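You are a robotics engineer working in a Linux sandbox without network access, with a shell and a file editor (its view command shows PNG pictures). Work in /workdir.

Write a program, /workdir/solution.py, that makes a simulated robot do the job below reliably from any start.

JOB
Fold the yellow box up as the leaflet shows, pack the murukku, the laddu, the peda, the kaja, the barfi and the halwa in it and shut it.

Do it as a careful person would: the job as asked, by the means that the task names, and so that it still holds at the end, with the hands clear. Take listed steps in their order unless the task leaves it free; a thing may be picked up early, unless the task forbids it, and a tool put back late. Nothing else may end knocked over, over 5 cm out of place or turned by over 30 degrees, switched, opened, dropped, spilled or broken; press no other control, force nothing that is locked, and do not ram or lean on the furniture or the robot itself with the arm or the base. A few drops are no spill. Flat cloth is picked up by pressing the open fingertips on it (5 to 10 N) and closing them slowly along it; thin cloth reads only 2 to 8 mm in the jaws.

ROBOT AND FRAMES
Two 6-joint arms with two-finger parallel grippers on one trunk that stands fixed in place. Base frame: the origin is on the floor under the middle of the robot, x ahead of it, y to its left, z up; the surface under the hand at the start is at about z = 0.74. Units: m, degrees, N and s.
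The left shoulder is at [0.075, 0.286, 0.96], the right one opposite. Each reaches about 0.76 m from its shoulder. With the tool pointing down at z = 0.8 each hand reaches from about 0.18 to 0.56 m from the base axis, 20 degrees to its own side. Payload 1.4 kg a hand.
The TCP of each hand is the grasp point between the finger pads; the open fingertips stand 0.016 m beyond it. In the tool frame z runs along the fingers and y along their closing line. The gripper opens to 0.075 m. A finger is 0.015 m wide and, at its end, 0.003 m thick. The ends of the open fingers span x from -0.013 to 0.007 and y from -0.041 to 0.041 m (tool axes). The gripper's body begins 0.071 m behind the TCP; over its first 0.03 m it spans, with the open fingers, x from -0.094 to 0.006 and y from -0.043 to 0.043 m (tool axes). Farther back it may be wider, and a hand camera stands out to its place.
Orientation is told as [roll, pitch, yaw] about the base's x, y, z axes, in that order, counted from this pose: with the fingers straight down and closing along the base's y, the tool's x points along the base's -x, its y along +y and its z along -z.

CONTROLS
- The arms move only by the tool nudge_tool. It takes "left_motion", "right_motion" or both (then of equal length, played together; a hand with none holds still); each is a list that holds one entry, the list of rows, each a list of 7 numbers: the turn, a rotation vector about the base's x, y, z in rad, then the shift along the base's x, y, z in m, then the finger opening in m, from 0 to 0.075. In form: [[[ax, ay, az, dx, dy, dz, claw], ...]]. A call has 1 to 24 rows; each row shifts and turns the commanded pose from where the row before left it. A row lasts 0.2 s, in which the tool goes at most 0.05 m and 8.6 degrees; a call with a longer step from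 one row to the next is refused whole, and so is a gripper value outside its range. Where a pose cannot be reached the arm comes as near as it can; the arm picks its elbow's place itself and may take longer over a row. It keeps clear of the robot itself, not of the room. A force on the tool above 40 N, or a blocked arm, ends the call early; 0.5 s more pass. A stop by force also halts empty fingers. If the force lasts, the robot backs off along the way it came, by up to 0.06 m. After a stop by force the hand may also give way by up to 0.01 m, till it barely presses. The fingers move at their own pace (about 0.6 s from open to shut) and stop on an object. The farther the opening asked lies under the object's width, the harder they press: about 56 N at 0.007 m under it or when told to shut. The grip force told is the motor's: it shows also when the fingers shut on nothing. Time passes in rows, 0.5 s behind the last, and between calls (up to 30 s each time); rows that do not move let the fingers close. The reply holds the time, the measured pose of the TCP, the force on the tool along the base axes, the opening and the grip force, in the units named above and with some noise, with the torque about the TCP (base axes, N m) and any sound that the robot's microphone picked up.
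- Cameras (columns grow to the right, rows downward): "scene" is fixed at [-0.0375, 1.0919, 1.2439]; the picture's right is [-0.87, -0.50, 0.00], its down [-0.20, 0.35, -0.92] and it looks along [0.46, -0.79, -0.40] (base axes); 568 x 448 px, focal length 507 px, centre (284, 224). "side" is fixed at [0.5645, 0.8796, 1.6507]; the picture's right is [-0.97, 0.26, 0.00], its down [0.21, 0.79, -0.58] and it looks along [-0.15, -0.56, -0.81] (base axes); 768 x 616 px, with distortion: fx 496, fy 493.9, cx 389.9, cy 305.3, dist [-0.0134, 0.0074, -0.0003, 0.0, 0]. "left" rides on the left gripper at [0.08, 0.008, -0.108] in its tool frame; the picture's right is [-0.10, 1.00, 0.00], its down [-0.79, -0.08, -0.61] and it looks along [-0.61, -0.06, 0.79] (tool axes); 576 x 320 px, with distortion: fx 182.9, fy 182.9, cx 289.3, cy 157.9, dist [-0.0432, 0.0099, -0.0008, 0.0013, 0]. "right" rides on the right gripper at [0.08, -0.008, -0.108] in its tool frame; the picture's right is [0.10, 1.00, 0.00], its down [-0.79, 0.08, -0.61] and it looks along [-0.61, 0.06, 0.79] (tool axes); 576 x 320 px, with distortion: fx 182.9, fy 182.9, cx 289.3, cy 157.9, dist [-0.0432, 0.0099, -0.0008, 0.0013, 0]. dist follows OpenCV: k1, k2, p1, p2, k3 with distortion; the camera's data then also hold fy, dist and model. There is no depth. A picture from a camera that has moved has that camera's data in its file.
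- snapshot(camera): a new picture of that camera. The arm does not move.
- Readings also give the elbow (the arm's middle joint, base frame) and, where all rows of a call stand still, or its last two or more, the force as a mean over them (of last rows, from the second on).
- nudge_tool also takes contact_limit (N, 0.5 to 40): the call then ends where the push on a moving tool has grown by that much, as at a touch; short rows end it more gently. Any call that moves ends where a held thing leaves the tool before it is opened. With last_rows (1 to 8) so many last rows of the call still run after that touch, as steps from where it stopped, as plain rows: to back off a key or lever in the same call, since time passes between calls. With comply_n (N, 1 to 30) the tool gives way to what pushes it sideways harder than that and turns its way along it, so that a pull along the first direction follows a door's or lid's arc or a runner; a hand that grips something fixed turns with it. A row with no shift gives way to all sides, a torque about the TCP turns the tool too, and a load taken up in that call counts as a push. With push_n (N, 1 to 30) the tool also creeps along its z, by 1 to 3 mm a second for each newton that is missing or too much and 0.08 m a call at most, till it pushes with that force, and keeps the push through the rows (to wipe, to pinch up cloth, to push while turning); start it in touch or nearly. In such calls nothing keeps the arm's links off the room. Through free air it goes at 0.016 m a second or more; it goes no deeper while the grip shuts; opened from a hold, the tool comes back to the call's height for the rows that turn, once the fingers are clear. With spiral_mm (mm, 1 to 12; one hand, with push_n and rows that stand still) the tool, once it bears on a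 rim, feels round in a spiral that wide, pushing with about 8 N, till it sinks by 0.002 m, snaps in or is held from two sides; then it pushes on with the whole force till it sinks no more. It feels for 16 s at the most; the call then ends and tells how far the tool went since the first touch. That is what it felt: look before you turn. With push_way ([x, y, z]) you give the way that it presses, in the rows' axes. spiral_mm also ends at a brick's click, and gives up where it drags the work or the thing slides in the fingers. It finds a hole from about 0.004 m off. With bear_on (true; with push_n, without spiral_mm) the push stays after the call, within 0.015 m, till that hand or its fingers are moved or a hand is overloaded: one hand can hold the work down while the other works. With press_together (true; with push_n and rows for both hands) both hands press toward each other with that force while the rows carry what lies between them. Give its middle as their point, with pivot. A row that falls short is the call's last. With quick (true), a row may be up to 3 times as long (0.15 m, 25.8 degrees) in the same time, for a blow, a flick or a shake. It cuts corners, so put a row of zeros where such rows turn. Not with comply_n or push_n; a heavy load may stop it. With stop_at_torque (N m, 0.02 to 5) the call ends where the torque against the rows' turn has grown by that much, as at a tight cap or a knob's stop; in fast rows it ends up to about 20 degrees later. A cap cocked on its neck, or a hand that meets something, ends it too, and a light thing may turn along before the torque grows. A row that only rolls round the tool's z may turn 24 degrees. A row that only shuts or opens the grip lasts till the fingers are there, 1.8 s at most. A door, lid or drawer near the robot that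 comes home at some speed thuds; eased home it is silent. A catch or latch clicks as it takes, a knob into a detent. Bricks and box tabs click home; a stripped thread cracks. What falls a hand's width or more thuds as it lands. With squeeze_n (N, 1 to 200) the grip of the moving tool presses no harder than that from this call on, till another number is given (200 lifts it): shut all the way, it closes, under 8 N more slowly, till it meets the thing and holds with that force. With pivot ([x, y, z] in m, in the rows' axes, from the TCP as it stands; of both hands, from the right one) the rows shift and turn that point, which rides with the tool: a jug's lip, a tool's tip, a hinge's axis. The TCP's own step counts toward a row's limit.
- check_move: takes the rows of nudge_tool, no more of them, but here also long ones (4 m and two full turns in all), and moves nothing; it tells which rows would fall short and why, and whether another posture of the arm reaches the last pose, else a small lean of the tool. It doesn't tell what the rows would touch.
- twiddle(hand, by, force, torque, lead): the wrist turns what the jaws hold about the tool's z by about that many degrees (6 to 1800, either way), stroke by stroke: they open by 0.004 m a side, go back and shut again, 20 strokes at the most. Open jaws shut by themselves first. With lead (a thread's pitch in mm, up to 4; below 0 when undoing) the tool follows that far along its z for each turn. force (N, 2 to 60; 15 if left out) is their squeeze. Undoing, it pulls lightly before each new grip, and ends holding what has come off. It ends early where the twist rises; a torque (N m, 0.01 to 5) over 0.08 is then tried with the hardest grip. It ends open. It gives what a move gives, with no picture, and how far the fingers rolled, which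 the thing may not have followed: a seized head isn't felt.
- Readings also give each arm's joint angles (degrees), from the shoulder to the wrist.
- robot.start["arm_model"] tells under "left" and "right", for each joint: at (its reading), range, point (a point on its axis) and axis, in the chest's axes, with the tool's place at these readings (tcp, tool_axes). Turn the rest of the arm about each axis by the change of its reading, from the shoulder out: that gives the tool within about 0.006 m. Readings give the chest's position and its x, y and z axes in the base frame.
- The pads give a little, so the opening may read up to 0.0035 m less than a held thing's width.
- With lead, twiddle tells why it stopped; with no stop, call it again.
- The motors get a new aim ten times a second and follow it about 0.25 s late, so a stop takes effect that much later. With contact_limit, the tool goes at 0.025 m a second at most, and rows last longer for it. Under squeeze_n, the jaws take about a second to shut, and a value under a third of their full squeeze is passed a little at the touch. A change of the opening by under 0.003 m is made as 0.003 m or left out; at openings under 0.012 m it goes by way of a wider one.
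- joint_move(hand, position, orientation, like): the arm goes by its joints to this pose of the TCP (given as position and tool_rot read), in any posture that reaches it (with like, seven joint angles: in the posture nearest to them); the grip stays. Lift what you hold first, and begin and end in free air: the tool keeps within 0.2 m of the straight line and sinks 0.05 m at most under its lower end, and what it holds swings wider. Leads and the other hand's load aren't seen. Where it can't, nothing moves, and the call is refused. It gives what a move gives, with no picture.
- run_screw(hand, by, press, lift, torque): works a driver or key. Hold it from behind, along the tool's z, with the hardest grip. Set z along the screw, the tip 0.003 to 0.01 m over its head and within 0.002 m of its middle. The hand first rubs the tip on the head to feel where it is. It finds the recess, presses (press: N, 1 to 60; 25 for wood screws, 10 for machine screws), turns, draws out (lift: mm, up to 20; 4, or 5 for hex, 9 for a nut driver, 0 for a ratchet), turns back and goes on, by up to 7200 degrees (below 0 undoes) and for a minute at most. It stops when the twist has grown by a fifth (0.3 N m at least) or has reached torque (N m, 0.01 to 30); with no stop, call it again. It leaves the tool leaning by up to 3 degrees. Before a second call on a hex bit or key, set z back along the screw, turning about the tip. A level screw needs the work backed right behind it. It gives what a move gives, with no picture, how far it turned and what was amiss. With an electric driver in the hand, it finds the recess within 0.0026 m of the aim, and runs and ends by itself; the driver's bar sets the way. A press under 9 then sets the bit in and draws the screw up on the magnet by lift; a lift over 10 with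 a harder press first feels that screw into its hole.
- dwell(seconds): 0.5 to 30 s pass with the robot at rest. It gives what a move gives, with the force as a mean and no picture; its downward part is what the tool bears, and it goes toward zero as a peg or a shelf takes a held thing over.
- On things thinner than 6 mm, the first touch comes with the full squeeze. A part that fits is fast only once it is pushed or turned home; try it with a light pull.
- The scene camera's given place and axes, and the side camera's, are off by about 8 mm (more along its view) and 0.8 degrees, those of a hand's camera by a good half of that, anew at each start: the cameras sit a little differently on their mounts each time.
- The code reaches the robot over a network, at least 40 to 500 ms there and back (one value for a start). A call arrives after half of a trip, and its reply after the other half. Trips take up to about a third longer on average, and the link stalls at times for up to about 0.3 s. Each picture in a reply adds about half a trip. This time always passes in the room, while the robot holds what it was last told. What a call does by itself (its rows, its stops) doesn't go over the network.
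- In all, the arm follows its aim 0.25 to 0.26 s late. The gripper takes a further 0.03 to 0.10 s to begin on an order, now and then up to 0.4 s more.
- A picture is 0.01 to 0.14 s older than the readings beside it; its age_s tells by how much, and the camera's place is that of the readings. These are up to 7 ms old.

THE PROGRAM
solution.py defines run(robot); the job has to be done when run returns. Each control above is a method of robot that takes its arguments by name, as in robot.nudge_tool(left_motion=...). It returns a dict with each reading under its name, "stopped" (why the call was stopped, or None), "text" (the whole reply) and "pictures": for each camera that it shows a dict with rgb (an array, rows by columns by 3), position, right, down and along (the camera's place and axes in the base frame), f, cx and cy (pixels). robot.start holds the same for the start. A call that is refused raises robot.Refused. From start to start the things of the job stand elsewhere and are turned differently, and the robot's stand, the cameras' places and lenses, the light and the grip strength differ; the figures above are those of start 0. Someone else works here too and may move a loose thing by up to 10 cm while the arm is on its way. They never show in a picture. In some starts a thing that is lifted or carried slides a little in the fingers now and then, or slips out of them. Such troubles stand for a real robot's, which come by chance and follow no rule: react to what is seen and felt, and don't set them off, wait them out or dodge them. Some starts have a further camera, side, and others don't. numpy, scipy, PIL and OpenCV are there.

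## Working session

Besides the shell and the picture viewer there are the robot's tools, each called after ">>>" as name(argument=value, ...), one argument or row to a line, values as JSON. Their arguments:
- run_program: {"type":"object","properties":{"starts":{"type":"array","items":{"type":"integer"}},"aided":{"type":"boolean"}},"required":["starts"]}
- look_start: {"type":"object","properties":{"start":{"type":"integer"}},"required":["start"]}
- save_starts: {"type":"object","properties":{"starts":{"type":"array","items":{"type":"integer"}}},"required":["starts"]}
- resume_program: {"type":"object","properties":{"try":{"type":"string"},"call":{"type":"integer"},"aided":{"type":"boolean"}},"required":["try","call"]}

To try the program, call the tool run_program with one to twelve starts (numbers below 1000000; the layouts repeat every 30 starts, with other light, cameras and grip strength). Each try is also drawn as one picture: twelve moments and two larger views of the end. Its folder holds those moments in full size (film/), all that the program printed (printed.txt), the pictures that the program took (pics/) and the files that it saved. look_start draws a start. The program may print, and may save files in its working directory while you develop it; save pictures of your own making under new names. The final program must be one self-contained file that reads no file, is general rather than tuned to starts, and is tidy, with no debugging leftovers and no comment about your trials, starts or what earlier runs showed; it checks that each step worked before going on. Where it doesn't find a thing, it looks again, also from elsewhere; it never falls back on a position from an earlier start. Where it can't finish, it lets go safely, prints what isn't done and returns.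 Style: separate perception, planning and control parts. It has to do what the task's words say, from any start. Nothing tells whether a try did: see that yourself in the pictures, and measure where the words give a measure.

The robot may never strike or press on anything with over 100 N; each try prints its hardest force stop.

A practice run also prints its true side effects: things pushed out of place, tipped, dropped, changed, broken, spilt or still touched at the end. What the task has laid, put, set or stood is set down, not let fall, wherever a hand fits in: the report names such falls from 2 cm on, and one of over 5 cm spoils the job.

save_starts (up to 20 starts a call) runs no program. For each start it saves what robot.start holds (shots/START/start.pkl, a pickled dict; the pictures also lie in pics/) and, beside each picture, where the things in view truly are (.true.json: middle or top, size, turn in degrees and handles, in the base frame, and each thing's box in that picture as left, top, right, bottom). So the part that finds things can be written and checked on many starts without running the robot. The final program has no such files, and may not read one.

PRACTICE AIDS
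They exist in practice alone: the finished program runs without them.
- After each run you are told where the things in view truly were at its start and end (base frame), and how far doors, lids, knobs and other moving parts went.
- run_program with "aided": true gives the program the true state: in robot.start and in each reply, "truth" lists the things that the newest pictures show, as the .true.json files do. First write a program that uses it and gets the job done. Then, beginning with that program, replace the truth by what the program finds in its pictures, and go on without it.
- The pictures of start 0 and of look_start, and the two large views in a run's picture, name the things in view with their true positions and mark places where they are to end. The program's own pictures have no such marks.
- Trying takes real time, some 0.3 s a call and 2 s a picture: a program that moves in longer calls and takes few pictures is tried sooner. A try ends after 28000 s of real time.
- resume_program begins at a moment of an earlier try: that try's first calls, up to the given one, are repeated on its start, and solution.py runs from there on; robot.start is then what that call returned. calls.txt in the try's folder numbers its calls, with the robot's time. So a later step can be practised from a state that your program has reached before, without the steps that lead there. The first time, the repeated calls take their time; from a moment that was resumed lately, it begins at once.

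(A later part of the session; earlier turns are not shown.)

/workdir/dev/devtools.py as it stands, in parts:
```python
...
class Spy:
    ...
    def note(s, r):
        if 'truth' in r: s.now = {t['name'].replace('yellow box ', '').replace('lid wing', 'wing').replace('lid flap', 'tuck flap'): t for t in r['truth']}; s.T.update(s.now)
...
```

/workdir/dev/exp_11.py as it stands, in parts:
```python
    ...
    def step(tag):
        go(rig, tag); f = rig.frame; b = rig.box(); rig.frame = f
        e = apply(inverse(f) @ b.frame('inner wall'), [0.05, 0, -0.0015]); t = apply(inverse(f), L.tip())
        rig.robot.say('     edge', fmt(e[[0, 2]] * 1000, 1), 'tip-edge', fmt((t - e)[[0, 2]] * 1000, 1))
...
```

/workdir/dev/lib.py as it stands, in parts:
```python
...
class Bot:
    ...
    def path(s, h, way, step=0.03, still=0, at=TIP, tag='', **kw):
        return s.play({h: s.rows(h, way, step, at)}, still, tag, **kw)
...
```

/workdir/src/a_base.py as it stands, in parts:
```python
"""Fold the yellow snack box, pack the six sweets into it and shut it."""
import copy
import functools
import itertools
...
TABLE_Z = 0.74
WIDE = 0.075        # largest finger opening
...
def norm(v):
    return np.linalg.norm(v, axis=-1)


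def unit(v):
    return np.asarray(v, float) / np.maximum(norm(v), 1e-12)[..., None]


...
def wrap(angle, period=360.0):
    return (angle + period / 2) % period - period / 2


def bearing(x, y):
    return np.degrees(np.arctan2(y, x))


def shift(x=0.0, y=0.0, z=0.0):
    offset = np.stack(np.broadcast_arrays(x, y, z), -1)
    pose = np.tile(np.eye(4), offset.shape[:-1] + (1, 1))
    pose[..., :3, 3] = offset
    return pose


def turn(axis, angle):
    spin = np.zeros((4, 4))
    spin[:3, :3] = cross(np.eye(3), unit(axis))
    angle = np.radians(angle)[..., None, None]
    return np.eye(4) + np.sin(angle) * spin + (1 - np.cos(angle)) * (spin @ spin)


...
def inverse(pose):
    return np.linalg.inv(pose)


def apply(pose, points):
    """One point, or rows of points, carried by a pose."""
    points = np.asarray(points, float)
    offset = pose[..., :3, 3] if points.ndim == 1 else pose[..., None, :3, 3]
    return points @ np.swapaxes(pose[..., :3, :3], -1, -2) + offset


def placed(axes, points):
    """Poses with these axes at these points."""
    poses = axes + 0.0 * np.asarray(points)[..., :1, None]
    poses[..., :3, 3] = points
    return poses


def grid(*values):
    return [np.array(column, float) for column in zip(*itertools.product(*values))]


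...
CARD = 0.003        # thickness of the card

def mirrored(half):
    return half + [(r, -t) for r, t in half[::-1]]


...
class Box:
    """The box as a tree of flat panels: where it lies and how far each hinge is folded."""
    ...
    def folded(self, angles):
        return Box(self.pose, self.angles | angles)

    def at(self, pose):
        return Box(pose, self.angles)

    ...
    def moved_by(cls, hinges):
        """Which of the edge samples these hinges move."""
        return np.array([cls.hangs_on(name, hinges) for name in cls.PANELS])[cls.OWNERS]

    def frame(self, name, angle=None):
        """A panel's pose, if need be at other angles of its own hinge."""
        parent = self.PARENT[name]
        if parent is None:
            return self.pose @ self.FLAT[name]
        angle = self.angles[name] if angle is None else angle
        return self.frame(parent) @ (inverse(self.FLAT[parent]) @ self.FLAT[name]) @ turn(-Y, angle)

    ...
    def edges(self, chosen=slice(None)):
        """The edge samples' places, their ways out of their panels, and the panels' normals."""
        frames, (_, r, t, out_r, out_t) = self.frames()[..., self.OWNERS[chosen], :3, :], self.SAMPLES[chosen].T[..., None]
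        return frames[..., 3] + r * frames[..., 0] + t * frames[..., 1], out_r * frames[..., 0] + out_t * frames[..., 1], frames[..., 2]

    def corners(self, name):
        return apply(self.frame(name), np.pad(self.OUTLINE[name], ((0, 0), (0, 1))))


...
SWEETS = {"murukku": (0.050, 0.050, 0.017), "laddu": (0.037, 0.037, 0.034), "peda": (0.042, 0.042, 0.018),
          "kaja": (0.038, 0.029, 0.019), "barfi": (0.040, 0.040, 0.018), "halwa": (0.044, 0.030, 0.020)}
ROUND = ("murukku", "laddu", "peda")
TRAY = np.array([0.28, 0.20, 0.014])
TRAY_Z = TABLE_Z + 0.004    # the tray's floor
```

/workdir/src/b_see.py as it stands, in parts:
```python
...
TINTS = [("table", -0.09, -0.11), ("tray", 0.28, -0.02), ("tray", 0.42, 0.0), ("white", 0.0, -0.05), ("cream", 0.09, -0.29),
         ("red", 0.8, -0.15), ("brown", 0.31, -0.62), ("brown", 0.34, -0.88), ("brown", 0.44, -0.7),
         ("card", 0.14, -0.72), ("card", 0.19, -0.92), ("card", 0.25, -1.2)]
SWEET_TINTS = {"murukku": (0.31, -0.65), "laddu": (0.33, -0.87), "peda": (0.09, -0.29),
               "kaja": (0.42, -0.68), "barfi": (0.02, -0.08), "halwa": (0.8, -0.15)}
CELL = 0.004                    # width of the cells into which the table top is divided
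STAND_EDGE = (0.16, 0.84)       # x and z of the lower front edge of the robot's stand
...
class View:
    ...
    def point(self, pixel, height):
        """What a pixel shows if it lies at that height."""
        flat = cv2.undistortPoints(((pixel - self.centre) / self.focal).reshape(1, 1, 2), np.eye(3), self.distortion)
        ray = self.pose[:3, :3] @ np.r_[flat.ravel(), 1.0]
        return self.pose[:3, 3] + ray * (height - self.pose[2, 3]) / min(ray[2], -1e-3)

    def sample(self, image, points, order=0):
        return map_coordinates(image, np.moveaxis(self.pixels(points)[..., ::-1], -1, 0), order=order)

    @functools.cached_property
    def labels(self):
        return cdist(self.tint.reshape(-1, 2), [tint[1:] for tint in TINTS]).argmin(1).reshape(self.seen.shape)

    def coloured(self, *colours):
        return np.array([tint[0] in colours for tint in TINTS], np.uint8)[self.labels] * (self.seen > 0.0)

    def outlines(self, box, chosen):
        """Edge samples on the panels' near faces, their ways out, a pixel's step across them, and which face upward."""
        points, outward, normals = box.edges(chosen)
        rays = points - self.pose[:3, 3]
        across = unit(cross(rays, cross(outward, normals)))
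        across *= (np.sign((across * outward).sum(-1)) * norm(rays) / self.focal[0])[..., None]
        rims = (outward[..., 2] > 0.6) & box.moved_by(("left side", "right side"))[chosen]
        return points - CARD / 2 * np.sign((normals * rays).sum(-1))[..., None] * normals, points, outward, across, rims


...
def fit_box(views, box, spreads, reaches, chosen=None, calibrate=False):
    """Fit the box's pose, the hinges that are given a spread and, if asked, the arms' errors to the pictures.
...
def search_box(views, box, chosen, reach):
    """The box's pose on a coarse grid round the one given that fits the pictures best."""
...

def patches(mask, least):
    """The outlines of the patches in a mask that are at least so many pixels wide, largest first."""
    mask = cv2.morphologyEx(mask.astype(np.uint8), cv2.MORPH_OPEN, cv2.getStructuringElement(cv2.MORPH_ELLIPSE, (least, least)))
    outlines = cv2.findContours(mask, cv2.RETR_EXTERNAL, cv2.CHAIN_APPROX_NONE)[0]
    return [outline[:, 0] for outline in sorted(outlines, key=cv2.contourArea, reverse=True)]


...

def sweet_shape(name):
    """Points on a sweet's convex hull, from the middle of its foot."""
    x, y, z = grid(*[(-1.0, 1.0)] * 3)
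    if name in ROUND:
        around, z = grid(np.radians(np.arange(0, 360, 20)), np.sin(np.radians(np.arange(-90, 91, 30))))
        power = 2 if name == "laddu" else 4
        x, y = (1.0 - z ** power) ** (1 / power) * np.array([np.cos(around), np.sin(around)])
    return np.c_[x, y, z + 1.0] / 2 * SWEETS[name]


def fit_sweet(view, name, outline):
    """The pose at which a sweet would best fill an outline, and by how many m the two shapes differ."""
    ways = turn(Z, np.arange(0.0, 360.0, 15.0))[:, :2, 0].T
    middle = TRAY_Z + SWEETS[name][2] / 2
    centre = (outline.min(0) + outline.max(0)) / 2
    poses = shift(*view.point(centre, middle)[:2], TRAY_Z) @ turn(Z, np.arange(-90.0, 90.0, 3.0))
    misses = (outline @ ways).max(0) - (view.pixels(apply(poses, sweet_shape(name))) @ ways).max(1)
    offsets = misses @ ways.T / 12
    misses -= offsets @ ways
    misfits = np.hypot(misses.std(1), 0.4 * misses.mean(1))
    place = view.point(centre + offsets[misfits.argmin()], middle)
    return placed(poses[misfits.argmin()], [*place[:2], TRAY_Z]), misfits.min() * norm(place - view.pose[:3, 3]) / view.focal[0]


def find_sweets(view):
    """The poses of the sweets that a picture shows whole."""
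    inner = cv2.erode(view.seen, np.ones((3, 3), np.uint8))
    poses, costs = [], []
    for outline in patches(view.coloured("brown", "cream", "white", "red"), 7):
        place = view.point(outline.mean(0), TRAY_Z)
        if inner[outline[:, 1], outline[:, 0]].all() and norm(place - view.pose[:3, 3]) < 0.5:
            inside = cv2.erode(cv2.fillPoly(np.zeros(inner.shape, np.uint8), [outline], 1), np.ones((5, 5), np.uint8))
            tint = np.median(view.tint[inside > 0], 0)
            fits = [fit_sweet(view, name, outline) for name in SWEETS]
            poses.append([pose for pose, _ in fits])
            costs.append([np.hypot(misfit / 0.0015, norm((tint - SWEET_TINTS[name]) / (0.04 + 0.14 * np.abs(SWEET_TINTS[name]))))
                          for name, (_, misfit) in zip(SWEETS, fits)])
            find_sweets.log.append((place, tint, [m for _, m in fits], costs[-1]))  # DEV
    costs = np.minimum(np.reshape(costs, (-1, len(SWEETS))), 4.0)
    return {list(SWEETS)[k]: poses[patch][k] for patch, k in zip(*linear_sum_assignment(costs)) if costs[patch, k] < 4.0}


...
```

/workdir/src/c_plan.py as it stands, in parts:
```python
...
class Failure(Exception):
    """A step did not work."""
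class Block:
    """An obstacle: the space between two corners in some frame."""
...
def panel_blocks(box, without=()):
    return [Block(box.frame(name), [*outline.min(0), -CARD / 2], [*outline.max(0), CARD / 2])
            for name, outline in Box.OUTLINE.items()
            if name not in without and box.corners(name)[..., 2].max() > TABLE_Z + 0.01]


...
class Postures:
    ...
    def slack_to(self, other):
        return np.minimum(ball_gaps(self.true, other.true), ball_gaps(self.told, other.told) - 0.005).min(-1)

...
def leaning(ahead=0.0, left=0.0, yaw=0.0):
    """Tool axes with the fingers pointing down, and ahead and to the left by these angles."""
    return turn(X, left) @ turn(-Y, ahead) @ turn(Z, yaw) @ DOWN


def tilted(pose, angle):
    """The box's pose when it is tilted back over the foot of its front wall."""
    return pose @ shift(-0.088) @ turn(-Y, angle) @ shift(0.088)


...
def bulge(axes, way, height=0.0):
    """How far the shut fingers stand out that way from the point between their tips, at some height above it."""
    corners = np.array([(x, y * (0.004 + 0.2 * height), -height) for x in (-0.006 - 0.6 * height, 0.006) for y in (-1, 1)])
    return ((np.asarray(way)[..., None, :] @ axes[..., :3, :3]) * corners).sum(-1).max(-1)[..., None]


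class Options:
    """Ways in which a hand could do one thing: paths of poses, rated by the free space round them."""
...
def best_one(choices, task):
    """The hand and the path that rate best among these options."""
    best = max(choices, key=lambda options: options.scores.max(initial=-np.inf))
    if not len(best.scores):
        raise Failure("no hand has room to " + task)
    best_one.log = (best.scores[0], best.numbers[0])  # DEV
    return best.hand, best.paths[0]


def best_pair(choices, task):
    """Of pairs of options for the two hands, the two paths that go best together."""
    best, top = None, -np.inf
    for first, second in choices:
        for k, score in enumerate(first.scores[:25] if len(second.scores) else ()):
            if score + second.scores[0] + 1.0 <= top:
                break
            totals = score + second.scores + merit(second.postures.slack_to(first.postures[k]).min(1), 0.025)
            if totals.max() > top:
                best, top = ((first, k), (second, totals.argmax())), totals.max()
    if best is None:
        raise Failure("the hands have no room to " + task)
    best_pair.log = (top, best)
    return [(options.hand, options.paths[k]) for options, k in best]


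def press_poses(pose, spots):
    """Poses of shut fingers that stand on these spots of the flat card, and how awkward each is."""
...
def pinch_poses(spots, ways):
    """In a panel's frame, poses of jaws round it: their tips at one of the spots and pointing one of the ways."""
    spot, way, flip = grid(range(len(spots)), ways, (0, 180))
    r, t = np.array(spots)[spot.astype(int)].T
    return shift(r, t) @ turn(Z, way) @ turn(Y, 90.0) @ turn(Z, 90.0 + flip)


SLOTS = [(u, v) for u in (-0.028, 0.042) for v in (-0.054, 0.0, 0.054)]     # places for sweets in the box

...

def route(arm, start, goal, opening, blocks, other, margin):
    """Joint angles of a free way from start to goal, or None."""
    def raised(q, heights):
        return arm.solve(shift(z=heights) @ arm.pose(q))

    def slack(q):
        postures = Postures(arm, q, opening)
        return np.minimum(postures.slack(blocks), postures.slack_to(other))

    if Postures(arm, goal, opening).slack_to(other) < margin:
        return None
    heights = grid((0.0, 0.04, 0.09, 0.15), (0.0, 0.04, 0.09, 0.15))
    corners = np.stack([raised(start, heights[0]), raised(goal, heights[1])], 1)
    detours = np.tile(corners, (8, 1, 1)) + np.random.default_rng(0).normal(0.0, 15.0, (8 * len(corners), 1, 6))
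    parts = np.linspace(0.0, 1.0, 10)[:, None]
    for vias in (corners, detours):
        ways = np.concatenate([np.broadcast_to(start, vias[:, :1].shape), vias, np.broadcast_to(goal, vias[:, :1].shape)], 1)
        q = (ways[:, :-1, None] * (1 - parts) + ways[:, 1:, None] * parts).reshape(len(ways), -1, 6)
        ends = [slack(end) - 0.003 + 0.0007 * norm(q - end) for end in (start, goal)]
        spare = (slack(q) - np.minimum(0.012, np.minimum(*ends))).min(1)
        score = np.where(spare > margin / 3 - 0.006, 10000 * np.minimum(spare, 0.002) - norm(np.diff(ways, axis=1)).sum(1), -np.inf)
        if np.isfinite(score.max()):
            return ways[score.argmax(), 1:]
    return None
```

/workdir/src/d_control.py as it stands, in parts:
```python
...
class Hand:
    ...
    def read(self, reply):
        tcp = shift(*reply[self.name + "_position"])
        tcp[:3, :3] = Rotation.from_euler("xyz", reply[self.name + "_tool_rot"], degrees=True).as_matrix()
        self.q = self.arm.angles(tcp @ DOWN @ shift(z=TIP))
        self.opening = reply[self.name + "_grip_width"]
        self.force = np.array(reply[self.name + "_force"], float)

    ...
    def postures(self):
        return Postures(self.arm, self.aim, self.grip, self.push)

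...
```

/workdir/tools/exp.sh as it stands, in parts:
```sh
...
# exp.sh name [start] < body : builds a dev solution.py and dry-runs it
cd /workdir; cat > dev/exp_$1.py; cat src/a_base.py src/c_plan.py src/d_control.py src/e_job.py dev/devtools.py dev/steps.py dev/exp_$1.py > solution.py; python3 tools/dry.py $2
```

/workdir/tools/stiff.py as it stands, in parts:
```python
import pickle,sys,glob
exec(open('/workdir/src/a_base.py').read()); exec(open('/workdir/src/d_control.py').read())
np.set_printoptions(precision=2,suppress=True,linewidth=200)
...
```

```bash
cd /workdir && python3 - <<'E'
s=open('src/b_see.py').read()
a=s.index('SWEET_TINTS = {'); b=s.index('CELL = 0.004')
s=s[:a]+'''# For each sweet: its colour, and how square it is from above and from the side (2 is round).
LOOKS = {"murukku": (0.31, -0.64, 2, 2), "laddu": (0.33, -0.9, 2, 2), "peda": (0.09, -0.3, 2, 3),
         "kaja": (0.39, -0.6, 3, 5), "barfi": (0.02, -0.1, 8, 12), "halwa": (0.82, -0.33, 8, 6)}
'''+s[b:]
a=s.index('def sweet_shape'); b=s.index('def fit_sweet')
s=s[:a]+'''@functools.cache
def sweet_shape(name):
    """Points on a sweet's surface, from the middle of its foot."""
    around, z = grid(np.radians(np.arange(0, 360, 15)), np.sin(np.radians(np.arange(-90, 91, 22.5))))
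    x, y, (plan, profile) = np.cos(around), np.sin(around), LOOKS[name][2:]
    radius = (1.0 - np.abs(z) ** profile) ** (1 / profile) / (np.abs(x) ** plan + np.abs(y) ** plan) ** (1 / plan)
    return np.c_[radius * x, radius * y, z + 1.0] / 2 * SWEETS[name]


'''+s[b:]
a=s.index('def find_sweets')
s=s[:a]+'''def find_sweets(view, tray, known):
    """The sweets that a picture shows whole: how doubtful each is, and its pose. Known poses help to tell them apart."""
    inner = cv2.erode(view.seen, np.ones((3, 3), np.uint8))
    mask = cv2.morphologyEx(view.coloured("brown", "cream", "white", "red"), cv2.MORPH_CLOSE, np.ones((3, 3), np.uint8))
    fits = []
    for outline in patches(mask, 7):
        place = view.point(outline.mean(0), TRAY_Z)
        if inner[outline[:, 1], outline[:, 0]].all() and norm(place - view.pose[:3, 3]) < 0.5 and place[1] > tray[1, 3] - 0.17:
            inside = cv2.erode(cv2.fillPoly(np.zeros_like(mask), [outline], 1), np.ones((5, 5), np.uint8))
            tint = np.median(view.tint[inside > 0], 0)
            for name, look in LOOKS.items():
                pose, misfit = fit_sweet(view, name, outline)
                strayed = min(norm((pose - known.get(name, pose))[:3, 3]) / 0.03, 1.5)
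                fits.append((norm([misfit / 0.0015, strayed, *(tint - look[:2]) / (0.04 + 0.12 * np.abs(look[:2]))]), pose))
    doubts = np.minimum(np.reshape([doubt for doubt, _ in fits], (-1, len(LOOKS))), 4.0)
    return {list(LOOKS)[k]: fits[patch * len(LOOKS) + k] for patch, k in zip(*linear_sum_assignment(doubts)) if doubts[patch, k] < 4.0}


'''
s=s.replace('("red", 0.8, -0.15)','("red", 0.78, -0.25)')
s=s.replace('''def patches(mask''','''def box_has_moved(views, box):
    """Whether pictures from close by speak against the box's pose."""
    found, due, shown = fit_box(views, box, {}, (12, 8, 5, 3))
    box_has_moved.log = (due.sum(), shown.sum(), norm(found.corners("floor") - box.corners("floor")).max() * 1000)  # DEV
    return due.sum() > 30 and (shown.sum() < 0.35 * due.sum() or norm(found.corners("floor") - box.corners("floor")).max() > 0.006)


def find_blank(views, box):
    """Find the flat blank and calibrate the arms on it. Gives the box and the share of its outline that fits."""
    box = search_box(views, box, Box.moved_by(("floor",)), 0.2)
    box, due, shown = fit_box(views, box, {}, (30, 24, 16, 10, 6, 4, 3, 3), calibrate=True)
    return box, shown.sum() / max(due.sum(), 100.0)


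def patches(mask''')
open('src/b_see.py','w').write(s)

s=open('src/c_plan.py').read()
a=s.index('SLOTS = [(u, v)'); b=s.index('def route(')
s=s[:a]+s[b:]
s=s.replace('''    """The hand and the path that rate best among these options."""''','''    """The path that rates best among these options, under its hand."""''')
s=s.replace('''    best_one.log = (best.scores[0], best.numbers[0])  # DEV
    return best.hand, best.paths[0]''','''    note(task, best.hand.name[0], best.numbers[0], round(best.scores[0], 2))  # DEV
    return {best.hand: best.paths[0]}''')
s=s.replace('''    best_pair.log = (top, best)
    return [(options.hand, options.paths[k]) for options, k in best]''','''    note(task, *[f'{o.hand.name[0]}{o.numbers[k]}:{o.scores[k]:.2f}' for o, k in best], f'gap {best[0][0].postures[best[0][1]].slack_to(best[1][0].postures[best[1][1]]).min() * 1000:.0f}')  # DEV
    return {options.hand: options.paths[k] for options, k in best}''')
s=s.replace('''the two paths that go best together."""''','''the two paths that go best together, each under its hand."""''')
s+='''note = lambda *a: None  # DEV
'''
open('src/c_plan.py','w').write(s)
E
cat > src/c_steps.py <<'E'
# A push on a flap: the poses, the way of the push, the force that goes with it besides, and the openings.
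Stroke = collections.namedtuple("Stroke", "poses ways forces grips")

FRONT = ("front wall", "wall top", "inner wall")
HOLD = 14.0                 # N with which one hand holds the floor down
# Keys of the front wall's way over the ears; see front_stroke.
OVER = [(90, 78, 13, 0, 0, 2, 0.06), (90, 90, 30, 0, 0, 2, 0.046), (90, 90, 57, 0, 0, 2, 0.033)]
BITE = np.r_[0.064, 0.064, 0.026, np.zeros(7), 0.026, 0.026]                # the openings along the path of a bite
SLOTS = np.array([(u, v) for u in (-0.028, 0.042) for v in (-0.054, 0.0, 0.054)])   # places for sweets in the box


def sprung(angle):
    """The angle to which a hinge springs back from a fold."""
    return 0.6 * (angle - 12.0)


def side_stroke(box, name, axes, first, last):
    """Shut fingers press against a side's free edge and take it from one angle to another."""
    angles = np.arange(first, last + 0.5)
    flap, depth = box.frame(name, angles), min(0.0515 * np.sin(np.radians(first)), 0.015)
    points = apply(flap, [0.0515, side_of(name) * 0.03, -CARD / 2]) - depth * np.where(angles[:, None] < 90, Z, flap[:, :3, 0])
    inward = np.interp(angles, (10, 25, 50, 80, 100), (11.0, 9.0, 4.0, 2.0, 0.5) if depth > 0.003 else [16.0] * 5)
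    ways = flap[:, :3, 2] * np.minimum(1.0, (angles - first) / (12 + 0.6 * first))[:, None]
    poses = placed(axes, points + 0.004 * box.frame(name, 0.0)[:3, 0] + bulge(axes, -Z) * Z)
    return Stroke(poses, ways, -inward[:, None] * flap[:, :3, 0], 0.0 * angles)


def ear_stroke(box, name, axes, last):
    """Shut fingers sweep an ear round, low down at first."""
    angles = np.r_[np.arange(box.angles[name] - 16.0, last - 2.0, 4.0), last]
    flap = box.frame(name, angles)
    ways, heights = flap[:, :3, 2], np.interp(angles, (5, 100), (0.009, 0.026)) * np.sign(flap[0, 2, 1])
    points = (flap @ shift(np.interp(angles, (40, 90), (0.053, 0.044)), heights, -CARD / 2))[:, :3, 3]
    poses = placed(axes, points - np.maximum(bulge(axes, ways), bulge(axes, ways, 0.022)) * ways * [1, 1, 0])
    return Stroke(poses, ways, 0.0 * ways, 0.0 * angles)


def front_stroke(box, axes, keys, depth):
    """The far finger takes the inner wall's free edge along.

    Each key holds the angles of the front wall, the wall top and the inner wall, the force along the card,
    the shares of the push that go across the card and straight down, and the opening.
    """
    totals = np.array(keys)[:, :3].sum(1)
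    angles = np.arange(totals[0], totals[-1] + 0.5)
    *folds, inward, normal, down, grips = (np.interp(angles, totals, column) for column in zip(*keys))
    flap = box.folded(dict(zip(FRONT, folds))).frame("inner wall")
    across = (inverse(box.pose) @ axes)[..., 1, 3:]
    points = (apply(flap, [0.05, 0.0, -CARD / 2]) + 0.003 * (np.abs(across) > 0.036) * flap[:, :3, 0] + across * box.pose[:3, 1]
              - depth * np.where(angles[:, None] < 90, Z, flap[:, :3, 0])
              - (grips / 2 + np.interp(angles, (170, 190), (0.004, 0.0)))[:, None] * box.pose[:3, 0])
    return Stroke(placed(axes, points + bulge(axes, -Z) * Z), normal[:, None] * flap[:, :3, 2] - down[:, None] * Z,
                  -inward[:, None] * flap[:, :3, 0], grips)


def front_keys(box):
    """The keys of the front wall's whole way from where it stands."""
    wall, top, inner = (box.angles[name] for name in FRONT)
    if top > 25.0:
        keys = [(wall, top, inner, 0, 0, 0, 0.062), (max(wall, 88), top + 12, inner + 6, 0, 1.5, 0, 0.06)]
    else:
        keys = [(wall, top, inner, 7, 0, 0, 0), (wall + 20, top + 7, inner + 7, 4, 1, 0, 0)]
    later = [(85, 8, 7, 1, 1, 0, 0), (91, 14, 13, 1, 1.5, 0, 0), (91, 50, 13, 1, 2, 0, 0.04)] * (top <= 25.0) + OVER
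    return keys + [key for key in later if sum(key[:3]) > sum(keys[1][:3]) + 5.0]


def lid_course(box, totals):
    """How the back wall and the lid share these angles when they are first lifted."""
    lid = np.interp(totals, (30.0, 101.0, 140.0), (7.0, 10.0, 49.0))
    return box.folded({"back wall": totals - lid, "lid": lid})


def lid_stroke(box, axes, side, totals):
    """Shut fingers that reach under a wing take the lid through these angles."""
    lid = lid_course(box, totals).frame("lid")
    poses = placed(axes, apply(lid, [0.085, 0.135 * side, -0.008]) + 0.033 * axes[..., :3, 2])
    return Stroke(poses, lid[:, :3, 2], np.zeros((len(totals), 3)), 0.0 * totals)


def bites(box, name, spots, slants, last):
    """Paths on which wide jaws take a flap of the lid askew, shut on it, twist it and let it go, and their costs."""
    first, rest = box.angles[name], sprung(last)
    paths, costs, pinches = [], [], pinch_poses([(0.016, t) for t in spots], 180.0 + slants)
    for skew in (25.0, 35.0, 45.0, 55.0):
        angles = np.r_[[first + skew] * 3, np.linspace(first + skew, last, 5), (last + rest) / 2, [rest] * 3]
        depth = 0.043 * (np.cos(np.radians(skew)) - 1.0)
        aside = (0.043 * np.sin(np.radians(skew)) + (0.016 + depth) * np.tan(np.radians(skew))) / 2
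        offsets = shift(np.r_[[depth] * 3, np.zeros(9)], 0.0, np.r_[[-aside] * 3, np.zeros(9)])
        paths.append(box.frame(name, angles) @ offsets @ pinches[:, None] @ shift(z=np.r_[-0.05, np.zeros(10), -0.045]))
        costs.append((skew / 70.0) ** 2 + 0.5 * (1.0 + pinches[:, 0, 2]))
    return np.concatenate(paths), np.concatenate(costs)


def wing_stroke(box, side, first, last):
    """Shut fingers press a wing in and go down with the lid, their lean changing from the first to the last.

    Gives the stroke and the box as it goes.
    """
    wing, inward = ("left" if side > 0 else "right") + " wing", -side * box.pose[:3, 1]
    totals = np.linspace(box.angles["back wall"] + box.angles["lid"], 160.0, 16)[[0, 0, 0, *range(16)]]
    shares = [(totals[0], box.angles["lid"])] + [key for key in ((95.0, 33.0), (131.0, 41.0), (181.0, 90.0)) if key[0] > totals[0] + 10.0]
    lid = np.interp(totals, *zip(*shares))
    course = box.folded({"back wall": totals - lid, "lid": lid, "left wing": 100.0, "right wing": 100.0})
    drive = (-np.outer(np.interp(totals, (57.0, 95.0, 131.0), (0.0, 1.2, 1.4)), Z)
             - np.outer(np.interp(totals, (57.0, 85.0, 131.0), (0.0, 0.35, 0.1)), box.pose[:3, 0]))
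    share = np.r_[0.0, 0.0, 0.5, np.ones(16)]
    axes = box.pose @ leaning(first + (last - first) * np.interp(totals, (57.0, 130.0), (0.0, 1.0)),
                              -side * np.interp(totals, (50.0, 85.0, 130.0), (8.0, 17.0, 22.0)))
    flap = course.frame(wing, box.angles[wing] * (1.0 - share) + 100.0 * share)
    points = (apply(flap, [0.043, -side * 0.105, -CARD / 2]) - np.r_[0.022, [0.004] * 18][:, None] * inward
              - 0.019 * np.where(share[:, None] > 0.0, flap[:, :3, 0], course.frame("lid")[:, :3, 2]))
    return Stroke(placed(axes, points), share[:, None] * inward, drive, 0.0 * share), course


def tuck_stroke(box, ahead, left, yaw, across):
    """The near finger pushes the tuck flap in; then the hand turns upright, so that the far one pushes the lid down."""
    rest = min(box.angles["tuck flap"], 80.0)
    lid, tuck, reach, lean, push, press = np.array([
        (48, rest - 15, 25, 1.0, 0.0, 0.0), (58, rest - 10, 25, 1.0, 0.0, 0.0), (67, rest, 25, 1.0, 0.0, 1.0),
        (68, 90, 25, 1.0, 2.5, 1.0), (69, 116, 25, 1.0, 4.5, 1.0), (73, 116, 25, 1.0, 4.0, 4.0), (77, 112, 23, 0.95, 3.0, 5.0),
        (81, 104, 12, 0.35, 1.5, 5.5), (87, 45, 2, 0.0, 0.0, 6.0), (90, 0, 5, -0.1, 0.0, 7.0)]).T
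    flap = box.folded({"back wall": 90.0, "lid": lid, "tuck flap": tuck}).frame("tuck flap")
    axes = box.pose @ leaning(ahead * lean, left, yaw)
    points = (flap @ shift(reach / 1000, across, -CARD / 2))[..., :3, 3] - 0.018 * np.sign(yaw)[..., None] * axes[..., :3, 1]
    return Stroke(placed(axes, points), None, np.outer(push, box.pose[:3, 0]) - np.outer(press, Z), np.full(len(lid), 0.036))


def sweet_blocks(sweets, without=()):
    return [Block(pose, np.multiply(SWEETS[name], [-0.45, -0.45, 0.0]), np.multiply(SWEETS[name], [0.45, 0.45, 1.0]))
            for name, pose in sweets.items() if name not in without]


def free_spots(box, packed):
    """The places in the box that these points leave free, moved aside where one of them lies in the way."""
    taken = apply(inverse(box.pose), np.reshape(packed, (-1, 3)))[:, :2]
    spots = np.delete(SLOTS, linear_sum_assignment(cdist(taken, SLOTS))[1], 0)
    for _ in range(30):
        apart = spots[:, None] - np.r_[spots, taken]
        spots = spots + 0.4 * (unit(apart) * np.maximum(0.052 - norm(apart), 0.0)[..., None]).sum(1)
        spots = np.clip(spots, (-0.04, -0.06), (0.046, 0.06))
    return apply(box.pose, np.c_[spots, np.full(len(spots), CARD)])


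def transfers(hand, name, pose, spots, blocks):
    """Options to take a sweet to one of the spots, with the number of the spot for each."""
    length, width, height = SWEETS[name]
    radial, *onward = (bearing(*(point[:2] - hand.arm.points[0, :2])) for point in [pose[:3, 3], *spots])
    own = bearing(*pose[:2, 0])
    heading, ahead, left = grid(radial + np.arange(-60, 61, 20) if name in ROUND else own + np.arange(0, 360, 90),
                                (0, 12, 22, 30, 37, 44, 51), (-30, -20, -10, 0, 10, 20, 30))
    axes = turn(Z, heading) @ leaning(ahead, left)
    depths = np.minimum((height / 2 - 0.003 - bulge(axes, -Z) - (width / 2 + 0.004) * np.abs(axes[:, 2, 1:2])) / -axes[:, 2, 2:3], 0.01)
    grasps = placed(axes, apply(pose, [0.0, 0.0, height / 2]) + depths * axes[:, :3, 2])
    costs = ahead / 150 + np.abs(left) / 15 + 1.5 * (name == "kaja") * (np.abs(wrap(heading - own, 180.0)) > 45.0)
    takes = Options(hand, shift(z=np.array([0.08, 0.03, 0.0])) @ grasps[:, None], costs, blocks, min(length + 0.026, WIDE), keep=24)
    take, spot, spin = (column.astype(int) for column in grid(range(24), range(len(spots)), range(-60, 61, 20)))
    take, spot, spin = (column[take < len(takes.scores)] for column in (take, spot, spin))
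    moves = shift(*spots[spot].T) @ turn(Z, np.array(onward)[spot] - radial + spin) @ shift(*-pose[:3, 3])
    puts = Options(hand, moves[:, None] @ takes.paths[take], np.abs(spin) / 400 - takes.scores[take], blocks, length + 0.01, keep=len(take))
    puts.paths = np.concatenate([takes.paths[take[puts.numbers]], puts.paths], 1)
    return puts, spot[puts.numbers]


class Planner:
    """Chooses the hands and their paths for each step. A plan holds the working hand first, then the helping one."""

    def __init__(self, hands):
        self.hands = hands
        self.pairs = [hands, hands[::-1]]
        self.fixed, self.tray = [], []

    def furnish(self, tray=None, leaflet=None):
        """Take note of where the tray and the leaflet are."""
        if tray is not None:
            self.tray = [Block(tray, TRAY * [-0.5, -0.5, 0.0], TRAY * [0.5, 0.5, 1.0]), Block(tray, [-0.115, -0.07, 0.0], [0.115, 0.075, 0.04])]
        if leaflet is not None:
            self.fixed = [Block(np.eye(4), [leaflet[0] - 0.01, leaflet[1] - 0.005, 0.7], [1.0, 1.2, 1.02])]

    def blocks(self, box=None, without=()):
        return self.fixed + self.tray + (panel_blocks(box, without) if box else [])

    def places(self, box, x, reluctance):
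        """Poses for the box about this far ahead and just clear of the tray, best first. Its own pose is among them."""
        def gaps(poses):
            balls = np.pad(box.at(poses).edges(slice(None, None, 3))[0], ((0, 0), (0, 0), (0, 1)))
            return np.min([block.gaps(balls).min(1) for block in self.blocks()], 0)

        ys, rated = np.arange(0.0, 0.4, 0.004), []
        for ahead, yaw in itertools.product((0.0, -0.015, 0.015, -0.03, 0.03), (0.0, -10.0, 10.0)):
            poses = shift(x + ahead, ys, TABLE_Z) @ turn(Z, yaw)
            rated += list(poses[gaps(poses) > 0.026][:13:6])
        rated += [box.pose] * bool(gaps(box.pose[None])[0] > 0.004)
        return sorted(rated, key=lambda pose: abs(pose[0, 3] - x) / 0.015 + abs(pose[1, 3]) / 0.03 + abs(bearing(*pose[:2, 0])) / 7.0
                      - reluctance * (pose is box.pose))[:24]

    def views(self, box, targets, wish):
        """Poses from which the cameras see their targets. The wish gives the left hand's lean, yaw and distance."""
        ahead, left, yaw, distance = grid(*(value + step * np.arange(-2, 3) for value, step in zip(wish, (10, 10, 20))),
                                          wish[3] * np.array([1.0, 1.2, 1.4]))
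        costs = ((ahead - wish[0]) ** 2 + (left - wish[1]) ** 2 + (yaw - wish[2]) ** 2 / 4) / 600 + 2.0 * distance / wish[3]
        options = []
        for hand, target in zip(self.hands, targets):
            sight = hand.arm.eye[:3, 3] + np.outer(distance, unit([-0.36, 0.0, 1.0]))
            poses = shift(*target) @ leaning(ahead, hand.side * left, hand.side * yaw) @ shift(*-sight.T)
            options.append(Options(hand, np.stack([poses, shift(z=-0.03) @ poses], 1), costs, self.blocks(box)))
        return {hand: path[0] for hand, path in best_pair([options, options[::-1]], "look").items()}

    def slide(self, box, target):
        """Both hands stand on the flat card and slide it."""
        options = []
        for hand in self.hands:
            spots = [(u, 0.05) for u in (-0.06, -0.02, 0.02, 0.06)]
            if box.angles[hand.name + " side"] < 3.0:
                spots = [(-0.12, 0.075), (-0.04, 0.12), (0.02, 0.12)]
            poses, costs = press_poses(box.pose, np.array(spots) * [1, hand.side])
            costs += 3.0 * np.abs(apply(inverse(box.pose), poses[:, :3, 3])[:, 0] - 0.02)
            free = Options(hand, poses[:, None], costs, self.blocks(box), keep=500)
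            paths = np.concatenate([free.paths, target @ inverse(box.pose) @ free.paths], 1)
            options.append(Options(hand, paths, 1.0 - free.scores, self.blocks()))
        return best_pair([options, options[::-1]], "slide the box")

    def carry(self, box, target):
        """Both hands come in from the sides, take the box between them and go out again at the target."""
        options, move = [], target @ inverse(box.pose)
        ahead, left, yaw = grid((0, 12, 24, 34, 42), (8, 16, 24), (-60, -30, 0, 30, 60))
        for hand in self.hands:
            inward = -hand.side * box.pose[:3, 1]
            axes = box.pose @ leaning(ahead, -hand.side * left, yaw)
            touch = placed(axes, apply(box.pose, [0.0, hand.side * 0.098, 0.036]) - bulge(axes, inward) * inward)
            aside = shift(*(-0.022 * inward)) @ touch
            options.append(Options(hand, np.stack([aside, touch, move @ touch, move @ aside], 1), 1.0 + axes[:, 2, 2], self.blocks()))
        return best_pair([options], "move the box")

    def with_hold(self, box, stroke, costs, force, touched, spots, task):
        """One hand makes one of the stroke's paths while the other holds the floor down on one of the spots."""
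        holds, awkward = press_poses(box.pose, spots)
        return best_pair([(Options(worker, stroke.poses, costs, self.blocks(box, touched), stroke.grips, force),
                           Options(helper, holds[:, None], awkward, self.blocks(box), force=-HOLD * Z)) for worker, helper in self.pairs], task)

    def raise_side(self, box, name):
        side, ahead = side_of(name), np.arange(0.0, 31.0, 5.0)
        stroke = side_stroke(box, name, (box.pose @ leaning(ahead, -2.0 * side))[:, None], 0.0, 140.0)
        stroke.poses[:, 0, :3, 3] += 0.008 * side * box.pose[:3, 1]
        force = 6.0 * stroke.ways + stroke.forces * np.linspace(1.0, 0.0, len(stroke.ways))[:, None] ** 2
        return self.with_hold(box, stroke, ahead / 60, force, (name,), [(u, -side * 0.025) for u in (-0.06, -0.03, 0.0)], "raise the " + name)

    def fold_ear(self, box, name, last):
        """The finger has to lean outward: a push near the ear's top would tip the side in and jam the ear."""
        side = side_of(name)
        ahead, left, yaw = grid((0, 12, 24, 34), (6, 12, 18, 24, 30), range(-150, 151, 25))
        axes = (box.pose @ leaning(ahead, -side * left, yaw))[:, None]
        ways = box.frame(name, np.arange(2.0, 40.0, 4.0))[:, :3, 2] * [1, 1, 0]
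        overhangs = (bulge(axes, ways, 0.04) - bulge(axes, ways))[..., 0].max(1) > -0.001
        costs = np.where(overhangs & (box.angles[name] < 40.0), np.inf, 3.0 * (1.0 + axes[:, 0, 2, 2]))
        stroke = ear_stroke(box, name, axes, last)
        spots = [(u, -side * v) for u in (-0.06, -0.02, 0.02, 0.06) for v in (0.02, 0.05)]
        return self.with_hold(box, stroke, costs, 2.0 * stroke.ways, (name, Box.PARENT[name]), spots, "fold the " + name)

    def tip_over(self, box):
        """One hand takes the box by a front ear and tips it over the front wall's hinge."""
        hinge, options = box.frame("front wall", 0.0), []
        moves = hinge @ turn(Y, np.linspace(0.0, 50.0, 11)) @ inverse(hinge)
        pinches = np.concatenate([box.frame(hand.name + " front ear") @ pinch_poses(
            [(r, -hand.side * 0.017) for r in (0.03, 0.044)], hand.side * 90 + np.arange(-45, 46, 15)) for hand in self.hands])
        for hand in self.hands:
            free = Options(hand, pinches[:, None] @ shift(z=np.array([0.0, -0.06])), np.zeros(len(pinches)), self.blocks(box), 0.034)
            costs = 0.5 * (3.0 + free.paths[:, 0, 2, 2]) - free.scores
            options.append(Options(hand, moves @ free.paths[:, :1], costs, self.blocks(), force=-6.0 * Z))
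        return best_one(options, "tip the box")

    def roll_front(self, box):
        left, yaw, across = grid((-8, -4, 0, 4, 8), (-90, 90), (-0.054, -0.024, 0.0, 0.024, 0.054))
        axes = (box.pose @ shift(y=across) @ leaning(2.0, left, yaw))[:, None]
        stroke = front_stroke(box, axes, [(0, 0, 0, 0, 0, 0, 0), (91, 14, 13, 1, 2, 0, 0)] + OVER, 0.0)
        stroke.poses[:, 0, :3, 3] -= 0.012 * box.pose[:3, 0]
        stroke.poses[:, 200:, 2, 3] += 0.012
        spots = [(u, v) for u in (-0.02, 0.02) for v in (-0.065, -0.045, -0.025, 0.025, 0.045, 0.065)]
        return self.with_hold(box, stroke, np.abs(left) / 12 + np.abs(across), 3.5 * stroke.ways + stroke.forces,
                              FRONT + ("left front ear", "right front ear"), spots, "roll the front wall")

    def lift_lid(self, box, target):
        """One hand draws the box to the target by its front wall and tilts it; the other reaches under a wing."""
        moved, choices = box.at(target), []
        ahead, left, yaw = grid((0, 8, 16, 24, 32), (45, 55, 65, 75), (-20, 0, 20))
        totals = np.r_[23.0, np.linspace(23.0, 130.0, 9)]
        held = lid_course(box.at(np.array([box.pose, target, tilted(target, 17.0)])), np.array([7.0, 130.0, 7.0]))
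        pinches = box.frame("front wall", 90.0) @ shift(z=0.0034) @ pinch_poses(
            [(0.027, t) for t in np.linspace(-0.072, 0.072, 9)], 180.0 + np.arange(-50, 51, 10))
        for worker, helper in self.pairs:
            axes = target @ leaning(0.0, -worker.side * left) @ turn(-Y, ahead) @ turn(Z, yaw)
            stroke = lid_stroke(moved, axes[:, None], worker.side, totals)
            stroke.poses[:, 0] = stroke.poses[:, 0] @ shift(z=-0.06)
            blocks = self.blocks(lid_course(moved, np.maximum(totals, 31.0)), (worker.name + " wing", "lid"))
            choices.append((Options(worker, stroke.poses, (ahead + 75 - left) / 70, blocks, 0.0, 2.0 * stroke.ways),
                            Options(helper, held.pose @ inverse(box.pose) @ pinches[:, None], 0.5 * (1.0 + pinches[:, 2, 2]),
                                    self.blocks(held, FRONT + ("left front ear", "right front ear")), 0.04)))
        return best_pair(choices, "lift the lid")

    def crease_wings(self, box):
        """Both wings are bitten at once, so that neither hand turns the box."""
        options = []
        for hand in self.hands:
            name = hand.name + " wing"
            paths, costs = bites(box, name, -hand.side * np.array([0.08, 0.1, 0.12]), -hand.side * np.arange(-40, 51, 10), 108.0)
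            options.append(Options(hand, paths, costs, self.blocks(box, (name, "lid")), BITE))
        return best_pair([options], "crease the wings")

    def crease_tuck(self, box):
        """One hand bites the tuck flap while the other holds the front wall."""
        paths, costs = bites(box, "tuck flap", (-0.04, 0.0, 0.04), np.arange(-60, 61, 15), 122.0)
        pinches = box.frame("front wall", 90.0) @ shift(z=0.0034) @ pinch_poses(
            [(0.027, t) for t in np.linspace(-0.072, 0.072, 9)], 180.0 + np.arange(-50, 51, 10))
        return best_pair([(Options(worker, paths, costs, self.blocks(box, ("tuck flap", "lid")), BITE),
                           Options(helper, pinches[:, None] @ shift(z=np.array([-0.05, 0.0])), 0.5 * (1.0 + pinches[:, 2, 2]),
                                   self.blocks(box, FRONT + ("left front ear", "right front ear")), 0.04))
                          for worker, helper in self.pairs], "crease the tuck flap")

    def pack(self, box, sweets, waiting):
        """Share the free spots out among the waiting sweets and give the plan for the first of them."""
        spots = free_spots(box, [pose[:3, 3] for name, pose in sweets.items() if name not in waiting])
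        scores, plans = np.full((len(waiting), len(spots)), -100.0), {}
        for (k, name), hand in itertools.product(enumerate(waiting), self.hands):
            options, numbers = transfers(hand, name, sweets[name], spots, self.fixed + panel_blocks(box) + sweet_blocks(sweets, waiting[:k + 1]))
            for spot, best in zip(*np.unique(numbers, return_index=True)):
                if options.scores[best] > scores[k, spot]:
                    scores[k, spot], plans[k, spot] = options.scores[best], {hand: options.paths[best]}
        spot = linear_sum_assignment(scores, maximize=True)[1][0]
        note('pack', waiting[0], spot, scores[linear_sum_assignment(scores, maximize=True)])  # DEV
        if (0, spot) not in plans:
            raise Failure("no hand has room to pack the " + waiting[0])
        return plans[0, spot]

    def lower_lid(self, box):
        first, last = grid((12, 20, 28, 36), (4, 12, 20))
        options = []
        for hand in self.hands:
            stroke, course = wing_stroke(box, hand.side, first[:, None], last[:, None])
            blocks = self.blocks(course, (hand.name + " wing", hand.name + " side", "lid"))
            options.append(Options(hand, stroke.poses, 1.0 + stroke.poses[:, :, 2, 2].mean(1), blocks, 0.0, stroke.forces + 6.0 * stroke.ways))
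        return best_pair([options], "lower the lid")

    def tuck_in(self, box):
        """One hand stands behind the box as a stop while the other tucks the flap in."""
        ahead, left, yaw, across = (column[:, None] for column in grid((25, 32), (-12, 0, 12), (-90, 90), (-0.04, 0.0, 0.04)))
        stroke = tuck_stroke(box, ahead, left, yaw, across)
        costs = (np.abs(left) / 60 + 3.0 * np.abs(across) + (32 - ahead) / 70)[:, 0]
        back = box.pose[:3, 0]
        axes = box.pose @ leaning(*grid((0, 8, 16), (-25, -12, 0, 12, 25), (-60, -30, 0, 30, 60)))
        stops = placed(axes, apply(box.pose, [0.089, 0.0, 0.03]) + np.maximum(bulge(axes, -back), bulge(axes, -back, 0.024)) * back)
        stops = np.stack([shift(*(0.012 * back)) @ stops, stops], 1)
        return best_pair([(Options(worker, stroke.poses, costs, self.blocks(), stroke.grips, stroke.forces),
                           Options(helper, stops, 1.0 + axes[:, 2, 2], self.blocks())) for worker, helper in self.pairs], "tuck the flap in")


E
python3 - <<'E'
s=open('/workdir/src/a_base.py').read()
s=s.replace('import copy\n','import collections\nimport copy\n')
s=s.replace('''def mirrored(half):''','''def side_of(name):
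    return 1 if name.startswith("left") else -1


def mirrored(half):''')
open('/workdir/src/a_base.py','w').write(s)
E
```

```text
(no output)
```

```bash
cd /workdir && wc -l src/*.py && tail -5 src/c_steps.py && grep -n "^def \|^class " src/b_see.py src/c_plan.py | tr '\n' ' ' | cut -c1-2200
```

```text
   320 src/a_base.py
   319 src/b_see.py
   188 src/c_plan.py
   354 src/c_steps.py
   149 src/d_control.py
   501 src/e_job.py
  1831 total
        stops = np.stack([shift(*(0.012 * back)) @ stops, stops], 1)
        return best_pair([(Options(worker, stroke.poses, costs, self.blocks(), stroke.grips, stroke.forces),
                           Options(helper, stops, 1.0 + axes[:, 2, 2], self.blocks())) for worker, helper in self.pairs], "tuck the flap in")


src/b_see.py:15:def told_pose(picture): src/b_see.py:21:def table_cells(height): src/b_see.py:26:def twist(first, second): src/b_see.py:32:def twists(function, values, spreads): src/b_see.py:37:class View: src/b_see.py:117:def evidence(view, box, chosen, slack): src/b_see.py:128:def match_edges(view, box, chosen, reach): src/b_see.py:155:def fit_box(views, box, spreads, reaches, chosen=None, calibrate=False): src/b_see.py:202:def search_box(views, box, chosen, reach): src/b_see.py:212:def find_box(views, box, doubts): src/b_see.py:232:def box_has_moved(views, box): src/b_see.py:239:def find_blank(views, box): src/b_see.py:246:def patches(mask, least): src/b_see.py:253:def colour_share(views, colour, cells): src/b_see.py:259:def find_tray(views): src/b_see.py:269:def find_leaflet(views, box): src/b_see.py:280:def sweet_shape(name): src/b_see.py:288:def fit_sweet(view, name, outline): src/b_see.py:302:def find_sweets(view, tray, known): src/c_plan.py:3:class Failure(Exception): src/c_plan.py:7:class Block: src/c_plan.py:19:def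 panel_blocks(box, without=()): src/c_plan.py:34:def gripper_balls(opening): src/c_plan.py:39:def arm_balls(arm, q, opening, mount=np.eye(4)): src/c_plan.py:52:def ball_gaps(balls, others): src/c_plan.py:59:class Postures: src/c_plan.py:85:def leaning(ahead=0.0, left=0.0, yaw=0.0): src/c_plan.py:90:def tilted(pose, angle): src/c_plan.py:95:def merit(slack, enough=0.015): src/c_plan.py:99:def bulge(axes, way, height=0.0): src/c_plan.py:105:class Options: src/c_plan.py:121:def best_one(choices, task): src/c_plan.py:130:def best_pair(choices, task): src/c_plan.py:146:def press_poses(pose, spots): src/c_plan.py:155:def pinch_poses(spots, ways): src/c_plan.py:162:def route(arm, start, goal, opening, blocks, other, margin): 
```

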